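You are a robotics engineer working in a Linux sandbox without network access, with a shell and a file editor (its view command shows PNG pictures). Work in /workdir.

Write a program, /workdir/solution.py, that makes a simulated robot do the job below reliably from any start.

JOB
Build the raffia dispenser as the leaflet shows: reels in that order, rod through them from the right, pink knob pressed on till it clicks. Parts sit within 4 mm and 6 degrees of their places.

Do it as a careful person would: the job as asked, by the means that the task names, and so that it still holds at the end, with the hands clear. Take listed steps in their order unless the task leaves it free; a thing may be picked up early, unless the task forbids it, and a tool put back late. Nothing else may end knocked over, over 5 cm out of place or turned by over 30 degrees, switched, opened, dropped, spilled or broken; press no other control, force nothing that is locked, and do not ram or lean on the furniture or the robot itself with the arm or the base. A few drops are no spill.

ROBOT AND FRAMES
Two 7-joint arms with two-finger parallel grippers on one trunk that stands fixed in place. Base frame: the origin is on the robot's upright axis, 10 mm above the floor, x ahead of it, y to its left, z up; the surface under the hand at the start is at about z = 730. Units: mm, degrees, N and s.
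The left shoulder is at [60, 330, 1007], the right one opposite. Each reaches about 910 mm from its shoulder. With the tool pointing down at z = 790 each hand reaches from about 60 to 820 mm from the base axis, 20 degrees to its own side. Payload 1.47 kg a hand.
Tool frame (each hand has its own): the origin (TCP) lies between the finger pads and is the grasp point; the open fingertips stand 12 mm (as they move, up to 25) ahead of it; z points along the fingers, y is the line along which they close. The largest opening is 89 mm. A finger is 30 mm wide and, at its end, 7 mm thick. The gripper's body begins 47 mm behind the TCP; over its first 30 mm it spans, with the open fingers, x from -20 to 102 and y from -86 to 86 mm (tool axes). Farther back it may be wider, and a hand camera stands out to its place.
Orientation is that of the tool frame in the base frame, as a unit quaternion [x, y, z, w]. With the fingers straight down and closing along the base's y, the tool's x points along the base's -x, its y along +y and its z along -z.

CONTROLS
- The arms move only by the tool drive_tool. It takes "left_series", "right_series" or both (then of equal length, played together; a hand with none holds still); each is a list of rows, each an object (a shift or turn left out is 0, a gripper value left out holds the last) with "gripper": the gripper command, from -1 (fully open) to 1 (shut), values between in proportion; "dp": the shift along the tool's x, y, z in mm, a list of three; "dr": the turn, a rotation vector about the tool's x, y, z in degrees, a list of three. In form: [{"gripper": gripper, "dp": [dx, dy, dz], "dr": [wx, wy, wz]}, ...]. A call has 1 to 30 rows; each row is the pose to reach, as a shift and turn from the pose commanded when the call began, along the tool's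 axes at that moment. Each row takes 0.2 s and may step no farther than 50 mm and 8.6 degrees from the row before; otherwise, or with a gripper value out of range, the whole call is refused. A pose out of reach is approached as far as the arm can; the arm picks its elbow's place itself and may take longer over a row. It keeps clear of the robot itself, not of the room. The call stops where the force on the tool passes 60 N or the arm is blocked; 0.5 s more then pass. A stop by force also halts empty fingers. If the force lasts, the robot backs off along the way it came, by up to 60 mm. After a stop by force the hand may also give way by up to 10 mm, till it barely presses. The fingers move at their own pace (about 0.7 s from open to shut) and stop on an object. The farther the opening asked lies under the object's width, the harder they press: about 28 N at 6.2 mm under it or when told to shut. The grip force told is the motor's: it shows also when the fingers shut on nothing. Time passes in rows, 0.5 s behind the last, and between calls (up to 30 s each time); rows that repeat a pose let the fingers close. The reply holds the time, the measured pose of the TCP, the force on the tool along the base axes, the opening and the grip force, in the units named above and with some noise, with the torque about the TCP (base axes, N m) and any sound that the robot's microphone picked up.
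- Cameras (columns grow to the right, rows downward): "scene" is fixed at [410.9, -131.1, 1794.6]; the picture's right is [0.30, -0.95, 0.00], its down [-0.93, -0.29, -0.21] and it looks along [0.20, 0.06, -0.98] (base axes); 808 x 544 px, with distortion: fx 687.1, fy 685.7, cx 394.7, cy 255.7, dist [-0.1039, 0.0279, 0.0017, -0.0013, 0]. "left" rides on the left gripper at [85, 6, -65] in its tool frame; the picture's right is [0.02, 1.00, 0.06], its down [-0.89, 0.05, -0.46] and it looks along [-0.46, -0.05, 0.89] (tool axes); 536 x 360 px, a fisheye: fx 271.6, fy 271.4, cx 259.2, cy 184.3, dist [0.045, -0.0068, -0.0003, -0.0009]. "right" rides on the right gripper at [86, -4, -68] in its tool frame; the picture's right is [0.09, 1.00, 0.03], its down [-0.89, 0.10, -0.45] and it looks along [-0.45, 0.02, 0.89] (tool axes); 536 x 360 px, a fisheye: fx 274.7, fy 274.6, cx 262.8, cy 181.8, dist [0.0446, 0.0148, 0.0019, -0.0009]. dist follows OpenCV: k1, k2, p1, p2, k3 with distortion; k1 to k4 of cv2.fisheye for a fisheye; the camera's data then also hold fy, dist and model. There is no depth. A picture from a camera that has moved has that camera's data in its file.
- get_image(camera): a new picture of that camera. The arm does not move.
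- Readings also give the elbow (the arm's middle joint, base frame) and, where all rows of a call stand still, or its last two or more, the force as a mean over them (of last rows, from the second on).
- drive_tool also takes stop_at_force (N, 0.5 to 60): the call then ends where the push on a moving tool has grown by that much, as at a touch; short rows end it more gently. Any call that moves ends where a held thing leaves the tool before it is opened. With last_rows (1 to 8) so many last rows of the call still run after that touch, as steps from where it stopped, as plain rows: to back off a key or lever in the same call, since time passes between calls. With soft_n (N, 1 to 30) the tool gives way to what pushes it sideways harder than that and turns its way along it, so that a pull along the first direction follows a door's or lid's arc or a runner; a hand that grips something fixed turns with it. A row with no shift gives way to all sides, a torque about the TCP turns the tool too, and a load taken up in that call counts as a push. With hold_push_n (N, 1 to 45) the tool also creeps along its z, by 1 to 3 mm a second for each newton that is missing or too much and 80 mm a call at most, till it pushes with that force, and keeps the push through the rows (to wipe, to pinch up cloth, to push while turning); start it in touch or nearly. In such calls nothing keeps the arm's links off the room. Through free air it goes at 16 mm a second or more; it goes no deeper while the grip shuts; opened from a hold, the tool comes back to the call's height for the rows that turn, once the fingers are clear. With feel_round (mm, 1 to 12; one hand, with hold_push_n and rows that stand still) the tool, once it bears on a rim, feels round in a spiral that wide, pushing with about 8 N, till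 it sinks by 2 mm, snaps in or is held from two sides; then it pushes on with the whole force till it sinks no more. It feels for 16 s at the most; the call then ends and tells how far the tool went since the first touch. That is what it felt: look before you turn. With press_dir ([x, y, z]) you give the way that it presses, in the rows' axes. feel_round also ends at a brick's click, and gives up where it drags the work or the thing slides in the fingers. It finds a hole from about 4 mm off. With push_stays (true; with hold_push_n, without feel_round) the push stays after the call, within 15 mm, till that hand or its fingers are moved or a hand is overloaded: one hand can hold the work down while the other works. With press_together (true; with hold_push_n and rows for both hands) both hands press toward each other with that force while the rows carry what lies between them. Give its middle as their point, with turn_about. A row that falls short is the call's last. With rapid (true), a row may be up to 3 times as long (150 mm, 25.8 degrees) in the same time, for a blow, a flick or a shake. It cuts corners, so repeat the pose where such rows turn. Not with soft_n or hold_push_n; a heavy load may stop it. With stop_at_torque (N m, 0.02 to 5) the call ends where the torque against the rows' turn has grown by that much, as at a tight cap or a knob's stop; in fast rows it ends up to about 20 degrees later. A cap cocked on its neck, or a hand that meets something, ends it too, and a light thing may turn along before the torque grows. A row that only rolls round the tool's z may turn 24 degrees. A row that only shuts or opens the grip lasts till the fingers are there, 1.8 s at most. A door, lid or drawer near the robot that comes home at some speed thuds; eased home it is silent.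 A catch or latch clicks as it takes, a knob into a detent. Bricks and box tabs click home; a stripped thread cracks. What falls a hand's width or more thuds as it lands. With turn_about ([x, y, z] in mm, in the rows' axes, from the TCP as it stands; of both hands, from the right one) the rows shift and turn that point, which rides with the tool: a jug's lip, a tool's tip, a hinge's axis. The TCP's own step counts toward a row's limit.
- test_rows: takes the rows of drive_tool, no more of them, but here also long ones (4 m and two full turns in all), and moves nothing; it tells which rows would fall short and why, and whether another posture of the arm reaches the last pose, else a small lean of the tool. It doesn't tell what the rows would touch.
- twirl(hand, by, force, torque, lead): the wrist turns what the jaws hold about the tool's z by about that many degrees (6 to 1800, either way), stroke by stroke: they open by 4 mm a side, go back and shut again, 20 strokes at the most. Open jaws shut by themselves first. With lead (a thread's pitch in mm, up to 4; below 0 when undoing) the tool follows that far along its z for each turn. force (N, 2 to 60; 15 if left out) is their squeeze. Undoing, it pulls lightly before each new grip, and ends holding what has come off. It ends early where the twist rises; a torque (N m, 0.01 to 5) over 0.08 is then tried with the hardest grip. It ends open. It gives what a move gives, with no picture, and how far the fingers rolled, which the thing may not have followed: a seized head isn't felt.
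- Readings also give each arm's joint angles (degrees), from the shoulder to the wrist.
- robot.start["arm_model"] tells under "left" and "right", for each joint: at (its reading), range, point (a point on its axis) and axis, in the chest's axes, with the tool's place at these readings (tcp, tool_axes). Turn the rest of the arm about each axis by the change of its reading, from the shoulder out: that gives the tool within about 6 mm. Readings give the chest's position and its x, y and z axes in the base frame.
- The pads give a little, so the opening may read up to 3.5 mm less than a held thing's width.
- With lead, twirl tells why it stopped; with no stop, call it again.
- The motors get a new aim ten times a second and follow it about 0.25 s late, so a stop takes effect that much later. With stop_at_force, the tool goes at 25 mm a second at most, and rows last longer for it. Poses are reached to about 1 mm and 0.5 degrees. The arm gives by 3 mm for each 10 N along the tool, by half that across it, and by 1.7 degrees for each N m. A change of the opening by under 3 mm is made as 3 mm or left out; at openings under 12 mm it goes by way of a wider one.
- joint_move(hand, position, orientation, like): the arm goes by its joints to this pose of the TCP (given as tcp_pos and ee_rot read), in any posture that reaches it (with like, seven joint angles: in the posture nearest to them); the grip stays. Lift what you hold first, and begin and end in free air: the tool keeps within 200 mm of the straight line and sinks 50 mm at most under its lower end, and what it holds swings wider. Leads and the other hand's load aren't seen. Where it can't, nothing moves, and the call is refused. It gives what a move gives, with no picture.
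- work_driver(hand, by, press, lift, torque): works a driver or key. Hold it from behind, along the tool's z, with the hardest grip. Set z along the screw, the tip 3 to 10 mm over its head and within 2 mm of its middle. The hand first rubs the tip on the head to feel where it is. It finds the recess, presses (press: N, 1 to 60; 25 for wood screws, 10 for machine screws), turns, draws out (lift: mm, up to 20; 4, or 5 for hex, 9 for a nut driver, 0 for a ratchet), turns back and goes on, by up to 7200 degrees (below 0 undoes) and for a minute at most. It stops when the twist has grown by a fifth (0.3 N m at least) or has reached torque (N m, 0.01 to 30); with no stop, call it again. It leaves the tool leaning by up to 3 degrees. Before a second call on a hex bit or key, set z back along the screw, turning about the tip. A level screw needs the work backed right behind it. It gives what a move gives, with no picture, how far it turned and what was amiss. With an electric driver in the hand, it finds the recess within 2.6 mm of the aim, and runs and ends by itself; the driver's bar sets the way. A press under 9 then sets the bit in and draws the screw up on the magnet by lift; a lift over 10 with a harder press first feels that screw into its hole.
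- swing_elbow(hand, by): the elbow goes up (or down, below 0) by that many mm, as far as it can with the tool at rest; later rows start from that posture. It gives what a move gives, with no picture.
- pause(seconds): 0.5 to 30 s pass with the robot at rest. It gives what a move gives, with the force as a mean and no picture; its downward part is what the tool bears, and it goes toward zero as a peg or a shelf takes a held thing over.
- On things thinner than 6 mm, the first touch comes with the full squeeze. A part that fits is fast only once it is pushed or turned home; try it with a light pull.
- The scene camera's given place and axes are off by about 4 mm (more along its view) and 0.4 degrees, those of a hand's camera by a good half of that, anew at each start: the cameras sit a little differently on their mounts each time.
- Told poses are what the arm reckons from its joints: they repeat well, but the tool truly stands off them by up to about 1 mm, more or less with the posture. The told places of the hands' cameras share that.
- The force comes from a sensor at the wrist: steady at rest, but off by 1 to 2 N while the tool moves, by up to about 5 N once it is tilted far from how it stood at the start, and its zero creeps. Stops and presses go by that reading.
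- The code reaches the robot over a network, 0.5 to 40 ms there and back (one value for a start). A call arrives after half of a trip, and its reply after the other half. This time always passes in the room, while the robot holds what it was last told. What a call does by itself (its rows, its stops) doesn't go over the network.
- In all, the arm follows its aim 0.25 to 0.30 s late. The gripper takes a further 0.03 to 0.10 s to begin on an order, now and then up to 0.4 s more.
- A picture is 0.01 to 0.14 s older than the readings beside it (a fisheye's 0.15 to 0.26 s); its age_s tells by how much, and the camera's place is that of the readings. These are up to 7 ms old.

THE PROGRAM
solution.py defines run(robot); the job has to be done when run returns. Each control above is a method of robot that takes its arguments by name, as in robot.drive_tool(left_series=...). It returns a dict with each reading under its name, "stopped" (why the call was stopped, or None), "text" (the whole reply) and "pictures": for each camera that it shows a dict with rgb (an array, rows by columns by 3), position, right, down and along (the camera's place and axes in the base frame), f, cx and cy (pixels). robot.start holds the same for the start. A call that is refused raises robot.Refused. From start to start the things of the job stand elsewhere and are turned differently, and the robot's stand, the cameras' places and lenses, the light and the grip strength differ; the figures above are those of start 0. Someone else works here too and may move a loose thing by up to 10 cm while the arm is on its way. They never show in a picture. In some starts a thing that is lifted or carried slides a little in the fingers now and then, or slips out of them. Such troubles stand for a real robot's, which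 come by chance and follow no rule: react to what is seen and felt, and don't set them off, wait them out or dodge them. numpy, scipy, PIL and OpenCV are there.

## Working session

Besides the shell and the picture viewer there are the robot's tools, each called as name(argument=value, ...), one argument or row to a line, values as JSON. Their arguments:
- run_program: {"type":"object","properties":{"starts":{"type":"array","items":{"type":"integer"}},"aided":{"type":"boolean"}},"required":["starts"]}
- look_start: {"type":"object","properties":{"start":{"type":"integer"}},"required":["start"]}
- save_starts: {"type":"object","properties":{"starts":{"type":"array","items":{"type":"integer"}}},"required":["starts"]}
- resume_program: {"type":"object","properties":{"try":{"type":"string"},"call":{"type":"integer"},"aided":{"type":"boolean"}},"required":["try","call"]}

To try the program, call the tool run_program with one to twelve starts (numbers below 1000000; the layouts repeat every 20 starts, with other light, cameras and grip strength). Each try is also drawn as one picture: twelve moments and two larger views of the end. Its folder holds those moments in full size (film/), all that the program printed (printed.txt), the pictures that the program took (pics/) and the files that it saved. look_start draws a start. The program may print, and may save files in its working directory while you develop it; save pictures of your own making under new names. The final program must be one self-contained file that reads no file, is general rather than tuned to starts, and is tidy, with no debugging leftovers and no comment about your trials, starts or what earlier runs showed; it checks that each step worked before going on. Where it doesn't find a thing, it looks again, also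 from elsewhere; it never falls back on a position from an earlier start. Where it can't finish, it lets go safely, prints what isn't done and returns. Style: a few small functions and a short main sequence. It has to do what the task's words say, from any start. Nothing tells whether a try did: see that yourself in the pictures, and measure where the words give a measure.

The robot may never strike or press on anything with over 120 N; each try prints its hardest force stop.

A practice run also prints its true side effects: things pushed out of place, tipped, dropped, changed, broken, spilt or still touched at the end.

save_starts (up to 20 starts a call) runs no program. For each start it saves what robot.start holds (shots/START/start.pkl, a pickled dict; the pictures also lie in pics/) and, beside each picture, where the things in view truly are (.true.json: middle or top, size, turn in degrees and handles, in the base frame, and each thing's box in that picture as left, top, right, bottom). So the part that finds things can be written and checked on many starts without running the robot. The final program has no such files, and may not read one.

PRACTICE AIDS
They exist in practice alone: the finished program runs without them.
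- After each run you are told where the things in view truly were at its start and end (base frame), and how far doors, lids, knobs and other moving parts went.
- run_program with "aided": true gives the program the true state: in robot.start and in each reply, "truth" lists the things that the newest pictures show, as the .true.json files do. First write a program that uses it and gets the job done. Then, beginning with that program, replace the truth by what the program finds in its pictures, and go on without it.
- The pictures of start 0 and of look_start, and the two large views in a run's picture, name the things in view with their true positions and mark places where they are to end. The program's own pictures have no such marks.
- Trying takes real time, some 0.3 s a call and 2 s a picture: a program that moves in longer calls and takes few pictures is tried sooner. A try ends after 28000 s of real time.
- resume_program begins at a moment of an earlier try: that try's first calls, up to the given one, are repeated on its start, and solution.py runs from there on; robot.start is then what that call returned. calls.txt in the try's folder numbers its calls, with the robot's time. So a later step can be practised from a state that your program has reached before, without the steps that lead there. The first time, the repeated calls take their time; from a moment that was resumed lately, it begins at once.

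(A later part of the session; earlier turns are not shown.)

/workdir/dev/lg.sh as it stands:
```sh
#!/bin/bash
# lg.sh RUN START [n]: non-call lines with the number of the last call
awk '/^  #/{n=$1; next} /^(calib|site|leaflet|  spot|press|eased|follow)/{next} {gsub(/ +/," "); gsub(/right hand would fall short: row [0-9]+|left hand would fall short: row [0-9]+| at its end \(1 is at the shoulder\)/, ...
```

run_program(
  starts=[121,130,127,139],
  aided=true,
)

```text
start 121: the program ran to its end; ended at 352 s after 254 calls; force stops 0; side effects: none; picture: runs/024_start121/film.png
truly, at the start (base frame, mm): dispenser upright middle [697.0, -1.0, 788.0], turned -180.0 degrees; dispenser upright middle [696.0, 74.0, 788.0], turned -180.0 degrees; red raffia reel middle [528.0, 49.0, 776.0], turned -178.0 degrees; yellow raffia reel middle [529.0, -63.0, 777.0], turned -93.0 degrees; green raffia reel middle [528.0, 167.0, 777.0], turned 97.0 degrees; blue raffia reel middle [528.0, -11.0, 776.0], turned -177.0 degrees; purple raffia reel middle [528.0, 108.0, 776.0], turned -179.0 degrees; dispenser rod middle [529.0, -459.0, 767.0], turned -66.0 degrees; end knob middle [529.0, -127.0, 762.0], turned -93.0 degrees; raffia dispenser project board middle [613.0, -199.0, 751.0], turned -90.0 degrees; dispenser base middle [652.0, -198.0, 765.0], turned -90.0 degrees
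truly, at the end (base frame, mm): dispenser upright middle [653.0, -113.0, 788.0], turned 180.0 degrees; dispenser upright middle [653.0, -283.0, 788.0], turned -180.0 degrees; red raffia reel middle [653.0, -138.0, 793.0], turned 180.0 degrees; yellow raffia reel middle [653.0, -168.0, 792.0], turned 0.0 degrees; green raffia reel middle [1195.0, 111.0, 765.0], turned 0.0 degrees; blue raffia reel middle [529.0, -11.0, 776.0], turned -112.0 degrees; purple raffia reel middle [528.0, 108.0, 776.0], turned -179.0 degrees; dispenser rod middle [529.0, -459.0, 767.0], turned -54.0 degrees; end knob middle [529.0, -127.0, 762.0], turned -133.0 degrees; dispenser base middle [653.0, -198.0, 765.0], turned -90.0 degrees; raffia dispenser project board middle [613.0, -199.0, 751.0], turned -90.0 degrees; raffia dispenser leaflet middle [929.0, -260.0, 871.0], turned -95.0 degrees
FAIL it is nowhere to be seen

start 130: the program ran to its end; ended at 586 s after 411 calls; force stops 0; side effects: none; picture: runs/024_start130/film.png
truly, at the start (base frame, mm): dispenser upright middle [468.0, 7.0, 795.0], turned -179.0 degrees; dispenser upright middle [466.0, 77.0, 795.0], turned -179.0 degrees; red raffia reel middle [308.0, 50.0, 784.0], turned -165.0 degrees; yellow raffia reel middle [311.0, -63.0, 784.0], turned -165.0 degrees; green raffia reel middle [305.0, 162.0, 784.0], turned -165.0 degrees; blue raffia reel middle [309.0, -6.0, 784.0], turned -165.0 degrees; purple raffia reel middle [307.0, 106.0, 784.0], turned -165.0 degrees; dispenser rod middle [320.0, -430.0, 775.0], turned -41.0 degrees; end knob middle [312.0, -117.0, 770.0], turned -89.0 degrees; dispenser base middle [430.0, -181.0, 774.0], turned -89.0 degrees; raffia dispenser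 project board middle [393.0, -182.0, 760.0], turned -89.0 degrees; yellow t-shirt middle [521.0, 377.0, 783.0], its own corners (two of the hem, then the upper outer ends) [[461.0, 351.0, 749.0], [511.0, 400.0, 749.0], [627.0, 369.0, 749.0], [546.0, 339.0, 749.0]], the middle of its top edge [537.0, 356.0, 825.0], 17% lying open; raffia dispenser leaflet middle [679.0, -68.0, 881.0], turned -90.0 degrees
truly, at the end (base frame, mm): dispenser upright middle [432.0, -101.0, 795.0], turned -179.0 degrees; dispenser upright middle [434.0, -261.0, 795.0], turned -180.0 degrees; red raffia reel middle [432.0, -124.0, 799.0], turned 1.0 degrees; yellow raffia reel middle [433.0, -153.0, 799.0], turned -179.0 degrees; green raffia reel middle [433.0, -182.0, 799.0], turned 1.0 degrees; blue raffia reel middle [433.0, -210.0, 800.0], turned -179.0 degrees; purple raffia reel middle [433.0, -238.0, 800.0], turned -179.0 degrees; dispenser rod middle [320.0, -430.0, 775.0], turned -169.0 degrees; end knob middle [313.0, -114.0, 770.0], turned -173.0 degrees; dispenser base middle [433.0, -181.0, 774.0], turned -89.0 degrees; raffia dispenser project board middle [394.0, -182.0, 760.0], turned -89.0 degrees; raffia dispenser leaflet middle [679.0, -68.0, 881.0], turned -90.0 degrees; yellow t-shirt middle [521.0, 377.0, 783.0], its own corners (two of the hem, then the upper outer ends) [[461.0, 351.0, 749.0], [511.0, 400.0, 749.0], [627.0, 369.0, 749.0], [546.0, 339.0, 749.0]], the middle of its top edge [537.0, 356.0, 825.0], 17% lying open
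Not finished: (stop). Still to be fitted: rod, knob.

start 127: the program ran to its end; ended at 557 s after 339 calls; force stops 0; side effects: reelrack board hangs over the edge; picture: runs/024_start127/film.png
truly, at the start (base frame, mm): dispenser upright middle [566.0, -27.0, 783.0], turned -180.0 degrees; dispenser upright middle [565.0, 45.0, 783.0], turned -180.0 degrees; red raffia reel middle [401.0, 20.0, 772.0], turned -34.0 degrees; yellow raffia reel middle [401.0, -96.0, 772.0], turned -32.0 degrees; green raffia reel middle [400.0, 136.0, 772.0], turned -36.0 degrees; blue raffia reel middle [401.0, -38.0, 772.0], turned -33.0 degrees; purple raffia reel middle [401.0, 78.0, 772.0], turned -35.0 degrees; dispenser rod middle [403.0, -476.0, 763.0], turned -45.0 degrees; end knob middle [402.0, -152.0, 758.0], turned -81.0 degrees; dispenser base middle [523.0, -221.0, 761.0], turned -90.0 degrees; raffia dispenser project board middle [484.0, -221.0, 747.0], turned -90.0 degrees; raffia dispenser leaflet middle [805.0, -221.0, 867.0], turned -90.0 degrees; yellow t-shirt middle [623.0, 336.0, 770.0], its own corners (two of the hem, then the upper outer ends) [[563.0, 311.0, 736.0], [613.0, 358.0, 736.0], [729.0, 325.0, 736.0], [648.0, 296.0, 736.0]], the middle of its top edge [639.0, 314.0, 811.0], 17% lying open
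truly, at the end (base frame, mm): dispenser upright middle [526.0, -663.0, 783.0], turned -3.0 degrees; dispenser upright middle [535.0, -497.0, 783.0], turned 177.0 degrees; red raffia reel middle [453.0, -488.0, 769.0], turned -174.0 degrees; yellow raffia reel middle [417.0, -447.0, 772.0], turned 84.0 degrees; green raffia reel middle [430.0, -215.0, 772.0], turned 75.0 degrees; blue raffia reel middle [420.0, -389.0, 772.0], turned 82.0 degrees; purple raffia reel middle [426.0, -273.0, 772.0], turned 90.0 degrees; dispenser rod middle [396.0, -827.0, 763.0], turned -6.0 degrees; end knob middle [414.0, -503.0, 758.0], turned -2.0 degrees; raffia dispenser leaflet middle [805.0, -221.0, 867.0], turned -90.0 degrees; yellow t-shirt middle [623.0, 336.0, 770.0], its own corners (two of the hem, then the upper outer ends) [[563.0, 311.0, 736.0], [613.0, 358.0, 736.0], [729.0, 325.0, 736.0], [648.0, 296.0, 736.0]], the middle of its top edge [639.0, 314.0, 811.0], 17% lying open; raffia dispenser project board middle [492.0, -577.0, 747.0], turned -93.0 degrees; dispenser base middle [530.0, -580.0, 761.0], turned -93.0 degrees
RETRY reel the fingers missed the reel
 RETRY reel the fingers missed the reel
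 RETRY reel the right hand did not get where it should
 RETRY reel the fingers missed the reel
 RETRY reel the fingers missed the reel
 RETRY reel the fingers missed the reel
 Not finished: the red reel could not be fitted (the fingers missed the reel). Still to be fitted: reel, reel, reel, reel, reel, rod, knob.

start 139: the program ran to its end; ended at 278 s after 196 calls; force stops 0; side effects: rr green was dropped, not set down; picture: runs/024_start139/film.png
truly, at the start (base frame, mm): dispenser upright middle [667.0, 25.0, 799.0], turned -178.0 degrees; dispenser upright middle [665.0, 98.0, 799.0], turned -178.0 degrees; red raffia reel middle [500.0, 69.0, 788.0], turned -123.0 degrees; yellow raffia reel middle [503.0, -48.0, 788.0], turned -124.0 degrees; green raffia reel middle [497.0, 186.0, 788.0], turned -122.0 degrees; blue raffia reel middle [501.0, 11.0, 788.0], turned -124.0 degrees; purple raffia reel middle [498.0, 127.0, 788.0], turned -123.0 degrees; dispenser rod middle [514.0, -431.0, 778.0], turned -84.0 degrees; end knob middle [505.0, -104.0, 773.0], turned -88.0 degrees; dispenser base middle [628.0, -171.0, 777.0], turned -88.0 degrees; raffia dispenser project board middle [589.0, -172.0, 762.0], turned -88.0 degrees; raffia dispenser leaflet middle [899.0, -242.0, 882.0], turned -91.0 degrees
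truly, at the end (base frame, mm): dispenser upright middle [627.0, -87.0, 799.0], turned -178.0 degrees; dispenser upright middle [632.0, -255.0, 799.0], turned -178.0 degrees; red raffia reel middle [627.0, -112.0, 804.0], turned -178.0 degrees; yellow raffia reel middle [628.0, -142.0, 803.0], turned -178.0 degrees; green raffia reel middle [556.0, 22.0, 785.0], turned 5.0 degrees; blue raffia reel middle [502.0, 11.0, 788.0], turned -9.0 degrees; purple raffia reel middle [498.0, 127.0, 788.0], turned -178.0 degrees; dispenser rod middle [514.0, -431.0, 778.0], turned -82.0 degrees; end knob middle [505.0, -104.0, 773.0], turned -117.0 degrees; dispenser base middle [629.0, -171.0, 777.0], turned -88.0 degrees; raffia dispenser project board middle [589.0, -172.0, 762.0], turned -88.0 degrees; raffia dispenser leaflet middle [899.0, -242.0, 882.0], turned -91.0 degrees
RETRY reel it lies where the fingers cannot get at it
 RETRY reel it lies where the fingers cannot get at it
 Not finished: the green reel could not be fitted (it lies where the fingers cannot get at it). Still to be fitted: reel, reel, reel, rod, knob.
```

```bash
cd /workdir; cat > dev/odd.sh <<'EOF'
#!/bin/bash
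# odd.sh RUN START... : only the unusual lines
r=$1; shift; for k in $@; do echo == $k; /workdir/dev/lg.sh $r $k 900 | awk '/insert/{if($NF>4.5||$0!~/\[0\. 0\. 0\.\]/)print; next} /held/{if($4!=0)print; next} /plan/{if(e)print; e=0; next} /examined/{e=1} /RETRY|examined|test|REFUSED|truth/{print}' | sed -E 's/(upright|reel) //; s/the part slipped out of the fingers//; s/examined \[[^]]*\]/ex/' | cut -c1-100; done
EOF
chmod +x dev/odd.sh; dev/odd.sh 24 121 130 127 139
```

```text
== 121
#89 RETRY 
#114 truth [-126. 250. 15.] tilt 90 err [ 0.3 -0.7 0.3]
#114 ex [-125.61 249.69 15.71] [ 0.01 -1. -0. 0.01 -0. 1. ] 0.75 3
#114 plan 0 [60 0] [0.5 0. ] [(0, 21), (0, 42)]
#150 RETRY 
#175 truth [-126. 137. 14.] tilt 90 err [-0.5 -0.4 0.2]
#175 ex [-126.5 136.27 14.66] [-0. 1. 0. 0. -0. 1.] 0.74 3
#175 plan 0 [0 0] [0. 0.] [(0, 30), (0, 45)]
#212 RETRY 
== 130
#85 RETRY 
#110 truth [-126. 250. 16.] tilt 90 err [ 1.1 -0.3 -0.6]
#110 ex [-125.33 249.22 15.43] [ 0.01 1. 0. 0. -0. 1. ] 0.67 3
#110 plan 0 [0 0] [0. 0.] [(0, 4), (0, 32)]
#147 RETRY 
#172 truth [-87. 55. 3.] tilt 10 err [ 0.2 -0.1 -1.1]
#172 ex [-86.7 54.7 2.06] [ 0.15 -0.04 0.99 -0.85 0.51 0.15] 0.65 3
#172 plan 17 [0 0] [1.48 2.2 ] [(37, 85), (45, -103)]
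#205 truth [ -38. -279. 13.] tilt 90 err [-0.2 -0.6 -1. ]
#205 ex [ -38.37 -279.75 11.79] [ 0. 1. 0. 0. -0. 1.] 0.72 3
#205 plan 0 [0 0] [0. 0.] [(0, 80), (0, 36)]
#242 RETRY 
#267 truth [-126. 361. 15.] tilt 90 err [ 0.9 -0.3 -0.5]
#267 ex [-125.46 360.13 14.45] [ 0.02 -1. -0.04 -0. -0.04 1. ] 0.58 3
#267 plan 0 [60 0] [0.51 0. ] [(3, 0), (0, 39)]
#280 held 1 [0.29 0.64 0.68] [ 0.01 -0.05 -6.53] [-0. -0. 0.11]
#304 RETRY 
#329 truth [-70. 109. 13.] tilt 90 err [-0.1 0.5 -1.1]
#329 ex [-69.88 109.52 11.7 ] [ 0.12 0.99 -0. -0. 0. 1. ] 0.6 3
#329 plan 1 [0 0] [1.62 0.01] [(3, 15), (3, 43)]
#367 RETRY 
#392 truth [-15. 202. 13.] tilt 90 err [ 0.4 0.1 -1.6]
#392 ex [-14.55 202.15 11.11] [-0.01 -1. 0. -0. 0. 1. ] 0.62 3
#392 plan 0 [61 0] [0.55 0. ] [(6, 17), (0, 47)]
== 127
#34 RETRY 
#59 truth [-26. 138. 9.] tilt 90 err [ 0.8 -0.3 -1.3]
#59 ex [-31.54 137.6 7.84] [ 0.05 -1. 0. -1. -0.05 0.01] 0.77 3
#59 plan 24 [0 0] [1.88 2.48] [(41, -57), (48, 147)]
#123 RETRY 
#152 truth [-44. 157. -2.] tilt 180 err [ 0.1 0.1 -1. ]
#152 ex [-43.96 157.52 -3.22] [ 0.01 -0.02 1. -0.26 0.96 0.02] 0.65 3
#152 plan 16 [49 0] [2.79 2.2 ] [(46, 75), (45, 79)]
#157 RETRY the fingers missed the reel
#182 truth [-44. 157. -2.] tilt 180 err [-0.2 -0.3 -0.9]
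#182 ex [-44.39 157.08 -3.11] [ 0. 0.03 1. 0.7 0.71 -0.02] 0.57 3
#182 plan 16 [35 0] [2.46 2.2 ] [(44, 56), (45, 79)]
#187 RETRY the fingers missed the reel
#212 truth [-44. 157. -2.] tilt 180 err [-0.2 -0.4 -0.7]
#212 ex [-44.57 156.91 -2.96] [ 0. 0.03 1. 0.7 0.71 -0.02] 0.56 3
#212 plan 21 [27 0] [1.61 3.75] [(29, -100), (60, -101)]
#223 RETRY the right hand did not get where it should
#266 truth [ -67. -276. 12.] tilt 90 err [-0.5 -0.4 -1.3]
#266 ex [ -67.3 -276.3 10.93] [-0.1 0.99 0. 0. -0. 1. ] 0.67 3
#266 plan 0 [0 0] [0. 0.] [(0, 87), (0, 40)]
#271 RETRY the fingers missed the reel
#296 truth [ -70. -277. 11.] tilt 90 err [-0.5 0.7 -0. ]
#296 ex [ -70.37 -276.25 11.22] [-0.08 1. 0.02 -0.01 -0.02 1. ] 0.65 3
#296 plan 2 [3 0] [0.27 0.04] [(15, 87), (6, 40)]
#301 RETRY the fingers missed the reel
#326 truth [ -70. -277. 11.] tilt 90 err [-0.9 0.4 -1. ]
#326 ex [ -70.79 -276.6 10.18] [-0.09 1. 0. -0.01 -0. 1. ] 0.67 3
#326 plan 3 [4 0] [0.27 0.09] [(14, 86), (9, 40)]
#331 RETRY the fingers missed the reel
== 139
#90 RETRY 
#117 RETRY 
#140 RETRY 
#165 truth [-69. 200. 12.] tilt 90 err [ 0.7 -0.6 1. ]
#165 ex [-68.41 199.41 12.93] [-0.06 1. -0.02 -0. 0.02 1. ] 0.68 3
#165  test , 3, 4, 5 (row 2: the arm is stretched; short by 8.0 mm and 30.0 degrees; no clear postur
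#165  test , 3, 4 (row 2: the arm is stretched; short by 19.0 mm and 26.0 degrees; no clear posture 
#165  test , 3, 4, 5 (row 2: the arm is stretched; short by 8.0 mm and 30.0 degrees; no clear postur
#165  test , 3, 4 (row 2: the arm is stretched; short by 19.0 mm and 26.0 degrees; no clear posture 
#165 RETRY it lies where the fingers cannot get at it
#184  test , 4, 5, 6 (row 3: the arm is stretched; short by 6.0 mm and 25.0 degrees; no clear postur
#184  test , 2, 3 (row 1: the arm is stretched; short by 13.0 mm and 15.0 degrees; no clear posture 
#184  test , 4, 5, 6 (row 3: the arm is stretched; short by 6.0 mm and 25.0 degrees; no clear postur
#184  test , 2, 3 (row 1: the arm is stretched; short by 13.0 mm and 15.0 degrees; no clear posture 
#184 RETRY it lies where the fingers cannot get at it
```

```bash
cd /workdir; wc -l dev/sol.py; cat dev/mk.py; cat dev/use.sh; cat dev/ed.py
```

```text
1137 dev/sol.py
# builds the self-contained solution.py from sol.py
import re
L=[l for l in open('/workdir/dev/sol.py') if not (re.match(r'\s+print\("[a-zR ]',l) or 'robot.keep' in l)]
s=''.join(L); compile(s,'solution.py','exec'); open('/workdir/solution.py','w').write(s)
print(len(L),'lines; long:',[i+1 for i,l in enumerate(L) if len(l)>121], 'prints',s.count('print('))
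#!/bin/bash
# use.sh "upright reel" STOP [TIMES] [run_start/n.pkl]
sed "s/KINDS_/'$1'.split()/; s/STOP_/$2/; s/TIMES_/${3:-1}/; s#RESUME_#$4#" /workdir/dev/drop_wrapper.py > /workdir/solution.py
s=open('/workdir/dev/sol.py').read()
def rep(a,b):
    global s
    assert s.count(a)==1,(s.count(a),a)
    s=s.replace(a,b)
def repall(a,b):
    global s
    assert a in s,a
    s=s.replace(a,b)
def between(a,b,new):
    global s
    i=s.index(a); j=s.index(b,i) if b else len(s)
    s=s[:i]+new+s[j:]
def save():
    compile(s,'sol.py','exec'); open('/workdir/dev/sol.py','w').write(s)
```

```bash
cd /workdir; sed -n 1,420p dev/sol.py
```

```text
"""Builds the raffia dispenser: uprights, reels in the leaflet's order, rod, knob."""
from collections import namedtuple
from contextlib import suppress
from copy import copy
from functools import cache, partial
from itertools import chain, islice, permutations, product

import cv2
import numpy as np
from numpy.linalg import inv, norm
from scipy.spatial import KDTree
from scipy.spatial.transform import Rotation

X, Y, Z = np.eye(3)
BENCH = 762
SLOT_Y, HEAD_Y, BAY_PITCH, AXIS_HEIGHT, PLATE_THICKNESS = 86.1, -113.5, 30.6, 31.5, 15.4


class Failure(Exception):
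    """A step went wrong; weight is how much of the patience with that step this uses up."""

    def __init__(self, message, weight=1):
        super().__init__(message)
        self.weight = weight


Fit = namedtuple("Fit", "pose scale support count")


def shift(x=0.0, y=0.0, z=0.0):
    pose = np.eye(4)
    pose[:3, 3] = x, y, z
    return pose


def turn(degrees):
    pose = np.eye(4)
    pose[:3, :3] = Rotation.from_rotvec(degrees, degrees=True).as_matrix()
    return pose


def angles(pose):
    return Rotation.from_matrix(pose[:3, :3]).as_rotvec(degrees=True)


def at(pose):
    return pose[:3, 3]


def apply(pose, points):
    return np.asarray(points) @ pose[:3, :3].T + at(pose)


def raised(pose, height):
    return shift(z=max(height - at(pose)[2], 0)) @ pose


def alike(poses, other):
    return norm((poses - other) * (1, 1, 1, 0.02), axis=(-2, -1)) < 0.35


def unit(vectors):
    return vectors / (norm(vectors, axis=-1, keepdims=True) + 1e-12)


def grid(reach, step, *axes):
    steps = np.arange(-reach, reach + step / 2, step)
    return np.stack(np.meshgrid(*[steps] * len(axes)), -1).reshape(-1, len(axes)) @ np.array(axes)


def cloud(box, count=5):
    return np.array(list(product(*np.linspace(*box, count).T)))


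def block(x, y, half_x, half_y, top):
    return np.array([(x - half_x, y - half_y, -999), (x + half_x, y + half_y, top)])


# ---- outlines

def line(start, end, count):
    start, way = np.array(start, float), np.subtract(end, start)
    return np.c_[start + np.outer(np.arange(count) + 0.5, way) / count, np.tile(unit(way), (count, 1))]


def circle(y, radius, count):
    angle = (np.arange(count) + 0.5) * 2 * np.pi / count
    cos, sin = np.cos(angle), np.sin(angle)
    return np.c_[radius * cos, np.full(count, y), radius * sin, -sin, np.zeros(count), cos]


def rim(eye, y, radius, count, face=0):
    edges = circle(y, radius, count)
    if face * (eye[1] - y) > 0.1 * norm(eye):
        return edges
    return edges[edges[:, [0, 2]] @ eye[[0, 2]] > radius ** 2]


def flanks(eye, start, end, radius, count):
    spread = np.arccos(min(radius / np.hypot(eye[0], eye[2]), 1))
    sides = np.arctan2(eye[2], eye[0]) + np.array([-spread, spread])
    return [line((x, start, z), (x, end, z), count) for x, z in radius * np.c_[np.cos(sides), np.sin(sides)]]


def hidden(eye, points, box):
    cuts = (np.array(box) - eye) / (points - eye + 1e-9)[..., None, :]
    return cuts.min(-2).max(-1).clip(0) < cuts.max(-2).min(-1).clip(max=1)


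def finger_outline(eye):
    edges = []
    for side, tip, back, outer in (-1, 11.45, -14.9, 51.8), (1, 10.35, -13.3, 52.5):
        pad = side * 44.4
        edges += [line((-12, pad, tip), (10, pad, tip), 12), line((back, pad, -16), (back, pad, 8), 12),
                  line((15, side * 47.6, 11.15), (15, side * 50.6, 11.15), 4),
                  line((15, side * outer, -3), (15, side * outer, 9), 8)]
    return edges


def plate_outline(eye):
    edges = []
    for side in -1, 1:
        z = -PLATE_THICKNESS * (side * eye[0] > 45)
        edges += [line((side * 45, side * y, z), (side * 45, side * (y + 4 * count), z), count)
                  for y, count in ((-102, 5), (-35, 34))]
        z = -PLATE_THICKNESS * (side * eye[1] > 107.5)
        edges += [line((x * 23, side * 107.5, z), (x * 39, side * 107.5, z), 8) for x in (-1, 1)]
    return edges


def base_outline(fitted, eye):
    edges = plate_outline(eye)
    for side in -1, 1:
        if side * eye[0] > 42:
            edges += [line((side * x, -76, z), (side * x, 76, z), 12) for x, z in ((25.9, 0), (26.1, 14.2), (22.1, 14.3))]
        if side * eye[1] > 70:
            middle = side * SLOT_Y
            edges += [line((-13, y, 0), (13, y, 0), 10) for y in (middle - 5.3, middle + 5.3)]
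            edges += [line((x, middle - 4, 0), (x, middle + 4, 0), 4) for x in (-14.3, 14.3)]
    edges = np.vstack(edges)
    for part in fitted:
        place = np.array([0, part.y, AXIS_HEIGHT])
        edges = edges[~hidden(eye - place, edges[:, :3] - place, part.box)]
        if part.name == "upright":
            edges = np.vstack([edges, np.vstack(upright_outline(eye - place)) + [*place, 0, 0, 0]])
    return [edges]


def upright_outline(eye):
    edges, crown = [], np.array([0, 0, 7.4, 0, 0, 0])
    for side in -1, 1:
        y, facing = side * 5, side * eye[1] - 5 > 0.1 * norm(eye)
        arch = rim(eye - crown[:3], y, 23.7, 40, side)
        edges.append(arch[arch[:, 2] > 0] + crown)
        edges += [line((x, y, -30), (x, y, 6), 10) for x in (-23.7, 23.7) if facing or eye[0] / x > 1]
        if facing:
            edges += [circle(y, 5.65, 14), line((-23, y, -AXIS_HEIGHT), (23, y, -AXIS_HEIGHT), 8)]
        if side * eye[0] > 24:
            edges.append(line((side * 23.7, -4, -AXIS_HEIGHT), (side * 23.7, 4, -AXIS_HEIGHT), 4))
    return edges + [flank + crown for flank in flanks(eye - crown[:3], -4, 4, 23.7, 4) if flank[0, 2] > 0]


def reel_outline(eye):
    return [rim(eye, side * 13.05, 26.85, 48, side) for side in (-1, 1)] + flanks(eye, -10, 10, 25.3, 8)


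def rod_outline(eye):
    collar = rim(eye, -87.4, 10.7, 24, 1)
    return (flanks(eye, -82, 104, 5.1, 50) + flanks(eye, -108, -89, 10.8, 6)
            + [collar[~hidden(eye, collar[:, :3], [(-6, -87, -6), (6, 110, 6)])],
               rim(eye, -110.3, 9.8, 16, -1), rim(eye, 110.3, 2.5, 8, 1)])


def knob_outline(eye):
    cap = circle(-11.2, 9.6, 28)
    edges = flanks(eye, -8, 11, 10.9, 8) + [rim(eye, 12, 10.9, 28, 1)]
    edges.append(cap[(cap[:, [0, 2]] @ eye[[0, 2]] > 0) == (eye[1] > -11)])
    if eye[1] - 12 > 0.3 * norm(eye):
        edges.append(circle(10.7, 5.2, 12))
    return edges


# ---- seeing

def camera_pose(picture):
    pose = shift(*picture["position"])
    pose[:3, :3] = Rotation.from_matrix(np.array([picture[k] for k in ("right", "down", "along")]).T).as_matrix()
    return pose


def fingertip(opening):
    return np.sqrt(55 ** 2 - (opening / 2 - 9) ** 2) - 30.3


def finger_boxes(opening, play=0):
    pad, tip = opening / 2, fingertip(opening)
    boxes = np.array([[(-15, pad, tip - 45), (15, pad + 9 + play, tip)], [(-18, pad - 4, -80), (18, pad + 45, tip - 40)]])
    return [*boxes, *boxes * (1, -1, 1)]


class View:
    def __init__(self, picture, camera, tool, opening):
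        self.camera, self.tool = camera, tool
        self.obstacles = [(tool, box) for box in finger_boxes(opening)]
        self.focal = np.array([picture["f"], picture["fy"]])
        self.centre = np.array([picture["cx"], picture["cy"]])
        self.distortion = np.array(picture["dist"], float)
        self.rgb = np.asarray(picture["rgb"], np.float32)

    def silhouette(self, patch):
        """The same view with nothing in it but the patch."""
        twin = copy(self)
        twin.rgb = np.zeros_like(self.rgb)
        twin.rgb[patch[:, 1], patch[:, 0]] = 30
        twin.rgb = cv2.GaussianBlur(twin.rgb, (0, 0), 1)
        return twin

    def pixels(self, points):
        local = apply(inv(self.camera), points)
        angle = np.arctan2(norm(local[..., :2], axis=-1), local[..., 2])
        bent = angle * np.polyval(np.r_[self.distortion[::-1], 1], angle ** 2)
        return unit(local[..., :2]) * bent[..., None] * self.focal + self.centre

    def ground(self, pixels, height):
        bent = ((np.reshape(pixels, (-1, 1, 2)) - self.centre) / self.focal)
        flat = cv2.fisheye.undistortPoints(bent, np.eye(3), self.distortion)[:, 0]
        rays = np.c_[flat, np.ones(len(flat))] @ self.camera[:3, :3].T
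        return at(self.camera) + rays * (height - at(self.camera)[2]) / np.minimum(rays[:, 2:], -1e-3)

    def shows(self, points):
        pixels = self.pixels(points)
        clear = ((pixels > 5) & (pixels < np.array(self.rgb.shape[1::-1]) - 6)).all(-1)
        clear &= norm((pixels - self.centre) / self.focal, axis=-1) < 1.03
        for pose, box in self.obstacles:
            clear &= ~hidden(apply(inv(pose), at(self.camera)), apply(inv(pose), points), box)
        return clear


def sample(image, pixels, method=cv2.INTER_LINEAR):
    return cv2.remap(image, pixels.astype(np.float32), None, method, borderMode=cv2.BORDER_REPLICATE)


def trace(view, outline, pose, scale):
    edges = np.vstack(outline(apply(inv(pose), at(view.camera)) / scale))
    if outline is not finger_outline:
        edges = edges[view.shows(apply(pose, edges[:, :3] * scale))]
    points = edges[:, :3] * scale
    along = unit(view.pixels(apply(pose, points + 0.1 * edges[:, 3:])) - view.pixels(apply(pose, points)))
    return points, along @ [[0, 1], [-1, 0]]


def search(views, outline, poses, shifts, scale):
    """The poses, each with the shift that lays its outline best on the pictures' edges; the best come first."""
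    scores, counts = np.zeros((len(poses), len(shifts))), np.full(len(poses), 10)
    for view in views:
        slopes = np.gradient(cv2.GaussianBlur(np.log(view.rgb + 30), (0, 0), 1.3), axis=(1, 0))
        for i, pose in enumerate(poses):
            points, across = trace(view, outline, pose, scale)
            if len(points) >= 12:
                pixels = view.pixels(apply(pose, points) + shifts[:, None])
                slope = sum(sample(slopes[axis], pixels) * across[:, axis, None] for axis in (0, 1))
                scores[i] += np.tanh(norm(slope, axis=-1) / 0.08).sum(1)
                counts[i] += len(points)
    return [shift(*shifts[scores[i].argmax()]) @ poses[i] for i in np.argsort(-scores.max(1) / counts)]


def nearest_edges(view, pixels, across, span):
    steps = np.arange(-span - 1, span + 1.1, 0.5)
    lines = pixels[:, None] + across[:, None] * steps[:, None]
    along = (across @ [[0, 1], [-1, 0]])[:, None]
    strip = np.array([sample(view.rgb, lines + k * along, cv2.INTER_CUBIC) for k in range(-2, 3)])
    slope = norm((strip[:, :, 3:] - strip[:, :, :-3]).mean(0), axis=2) / 1.5
    slant = norm((strip[3:, :, 1:] + strip[3:, :, :-1] - strip[:2, :, 1:] - strip[:2, :, :-1]).mean(0), axis=2) / 6
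    peaks = slope[:, 1:-1] >= np.max([slope[:, :-2], slope[:, 2:], 2.5 * slant[:, 2:-2].clip(1)], 0)
    places = steps[1:-4] + 0.75
    chosen = (peaks * slope[:, 1:-1] * np.exp(-1.5 * (places / span) ** 2)).argmax(1)
    before, peak, after = (slope[np.arange(len(chosen)), chosen + k] for k in range(3))
    offset = places[chosen] + 0.25 * (before - after) / (before - 2 * peak + after - 1e-6)
    return np.where(peaks.any(1), offset, np.nan)


def edge_rates(view, pose, points, across):
    """How fast each edge point crosses the picture as the part shifts, turns, grows or the camera swivels."""
    tool = inv(pose) @ view.tool
    motions = [X, Y, Z] + [np.cross(np.radians(axis), points) for axis in (X, Y, Z)] + [points / 100]
    motions += [np.cross(points - at(tool), np.radians(axis)) for axis in tool[:3, :3].T]
    pixels = view.pixels(apply(pose, points))
    return np.transpose([((view.pixels(apply(pose, points + motion / 10)) - pixels) * across).sum(1) * 10
                         for motion in motions])


def refine(views, outline, pose, scale, freedom, spans=(4, 3, 2, 2)):
    """freedom: expected error along and about the part's axes (mm, degrees), in size (per cent), in camera aim."""
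    freedom = np.r_[freedom, np.zeros(10 - len(freedom))]
    total = np.zeros(10)
    for span in spans:
        rates, offsets = [], []
        for view in views:
            points, across = trace(view, outline, pose, scale)
            if len(points) >= 12:
                rates.append(edge_rates(view, pose, points, across))
                offsets.append(nearest_edges(view, view.pixels(apply(pose, points)), across, span))
        if not rates:
            return Fit(pose, scale, 0.0, 0)
        offsets = np.concatenate(offsets)
        found = np.isfinite(offsets)
        rates, offsets, step = np.vstack(rates)[found] * freedom, offsets[found], np.zeros(10)
        for width in np.geomspace(span, span / 5, 8):
            weighted = rates.T / (1 + ((offsets - rates @ step) / width) ** 2)
            step = np.linalg.solve(weighted @ rates + np.eye(10), weighted @ offsets - total)
        support = (abs(offsets - rates @ step) < 0.9).sum() / len(found)
        total, step = total + step, step * freedom
        pose, scale = pose @ shift(*step[:3]) @ turn(step[3:6]), scale * (1 + step[6] / 100)
        for view in views:
            view.camera = view.tool @ turn(step[7:]) @ inv(view.tool) @ view.camera
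    return Fit(pose, scale, support, len(found))


def best(fits):
    return max(fits, key=lambda fit: fit.support, default=None)


def match(view, outline, poses, shifts, scale, freedom):
    guesses = search([view], outline, poses, shifts, scale)
    return best(refine([view], outline, pose, scale, freedom) for pose in guesses[:3])


def tints(view, reference):
    """Each pixel's colour against a reference colour, as a complex number: hue is its angle, strength its size."""
    red, green, blue = np.moveaxis(np.log((cv2.GaussianBlur(view.rgb, (0, 0), 1) + 5) / (reference + 5)), 2, 0)
    return red - (green + blue) / 2 + 0.866j * (green - blue)


def colour_mask(view, reference, colour):
    tint, (low, high, weakest, darkest) = tints(view, reference), COLOURS[colour]
    mask = ((np.angle(tint, deg=True) - low) % 360 < high - low) & (abs(tint) > weakest)
    return mask & (view.rgb[..., 1] >= darkest * reference[1]) & (view.rgb.max(2) > 18)


def patches(mask, least):
    count, labels, stats, _ = cv2.connectedComponentsWithStats(mask.astype(np.uint8))
    return [np.argwhere(labels == i)[:, ::-1] for i in range(1, count) if stats[i, cv2.CC_STAT_AREA] >= least]


INKS = {"red": (-0.7, -1.45, -1.5), "yellow": (-0.55, -0.75, -1.55), "green": (-1.4, -1.0, -1.4),
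        "blue": (-1.5, -1.3, -0.9), "purple": (-1.15, -1.45, -0.95)}
COLOURS = {"red": (-10, 16, 0.7, 0), "yellow": (43, 65, 0.7, 0), "green": (80, 140, 0.3, 0),
           "blue": (190, 240, 0.3, 0), "purple": (-90, -48, 0.3, 0), "pink": (-40, -3, 0.25, 0),
           "pale": (29, 60, 0.2, 0.6), "wooden": (22, 51, 0.22, 0.7), "brown": (5, 42, 0.25, 0)}


def board_colour(view):
    """The bluest of what lies under the hand: the board, which serves as the reference for all colours."""
    table = grid(150, 10, X, 2 * Y) + (at(view.tool)[0] + 50, at(view.tool)[1], BENCH)
    colours = sample(view.rgb, view.pixels(table[view.shows(table)])[None])[0]
    blueness = (colours[:, 2] + 5) / (colours[:, 0] + 5)
    return np.median(colours[blueness >= np.percentile(blueness, 75)], 0)


def footprint(view, patch, height):
    """The patch as a rectangle at that height: its pose, with y along it, its length and its width."""
    (x, y), sides, angle = cv2.minAreaRect(view.ground(patch, height)[:, :2].astype(np.float32))
    yaw = (angle + (0 if sides[0] > sides[1] else 90)) % 180 - 90
    return shift(x, y, height) @ turn(yaw * Z), max(sides), min(sides)


def spot_base(view):
    """The base, as the brown patch within reach that has its shape, or None."""
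    fits, freedom = [], (9, 9, 0, 0, 0, 3, 5)
    for patch in patches(colour_mask(view, board_colour(view), "brown"), 800):
        pose, length, width = footprint(view, patch, BENCH)
        if 170 < length < 310 and 70 < width < 160 and norm(at(pose)[:2]) < 850:
            poses, shape = [pose @ turn(yaw * Z) for yaw in range(-12, 13, 3)], view.silhouette(patch)
            rough = best(match(shape, plate_outline, poses, grid(30, 2.5, X, Y), size, freedom) for size in (0.88, 0.95, 1.02))
            if rough.support > 0.4 and len(trace(view, plate_outline, rough.pose, rough.scale)[0]) > 70:
                poses = [rough.pose @ turn(yaw * Z) for yaw in range(-2, 3)]
                fits += [match(view, partial(base_outline, ()), poses, grid(8, 1, X, Y), size, freedom)
                         for size in rough.scale * np.linspace(0.94, 1.06, 7)]
    return best(fit for fit in fits if fit.support > 0.6)


# ---- moving

DOWN = turn(180 * Y)
POSTURES = {"left": [45, -40, -35, 130, -25, 90], "right": [-60, 40, 90, 115, -50, 70]}
WRIST_MIDDLES = {"left": 170, "right": -150}


def facing(yaw, lean=0.0, side=0.0):
    return turn(side * X) @ turn(-lean * Y) @ turn(yaw * Z) @ DOWN


class Hand:
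    def __init__(self, robot, side):
        self.robot, self.side, self.outward = robot, side, 1 if side == "left" else -1
        self.calibrated, self.snapped, self.load, self.let_go_at, self.missed = False, False, None, [], []
        self.note(robot.start)
        self.aim = self.pose
        self.mount = self.told_mount = inv(self.pose) @ camera_pose(robot.start["pictures"][side])
        self.shoulder = np.add(robot.start["chest position"], robot.start["arm_model"][side]["point"][0])
        self.first_view = self.view(robot.start["pictures"][side])

    def note(self, reply):
        self.pose = shift(*reply[self.side + "_tcp_pos"])
        self.pose[:3, :3] = Rotation.from_quat(reply[self.side + "_ee_rot"]).as_matrix()
        self.opening = reply[self.side + "_opening"]
        self.holding = self.opening > 3 and reply[self.side + "_gripper_force"] > 5
        self.force = np.array(reply[self.side + "_force"])
        self.snapped |= any(sound in reply["text"].partition("heard")[2] for sound in ("snap", "click"))
        return reply

    def view(self, picture):
        """The first picture of the open fingers also tells how the camera truly sits on the hand."""
        tool = camera_pose(picture) @ inv(self.told_mount)
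        tool[:3, 3] = at(self.pose)
        view = View(picture, tool @ self.mount, tool, self.opening)
        if not self.calibrated and self.opening > 88:
            fit = match(view, finger_outline, [tool], grid(10, 1, X, Y, Z), 1, (3, 3, 3))
            print("calibrated", self.side, fit.support)
            if fit.support > 0.6:
```

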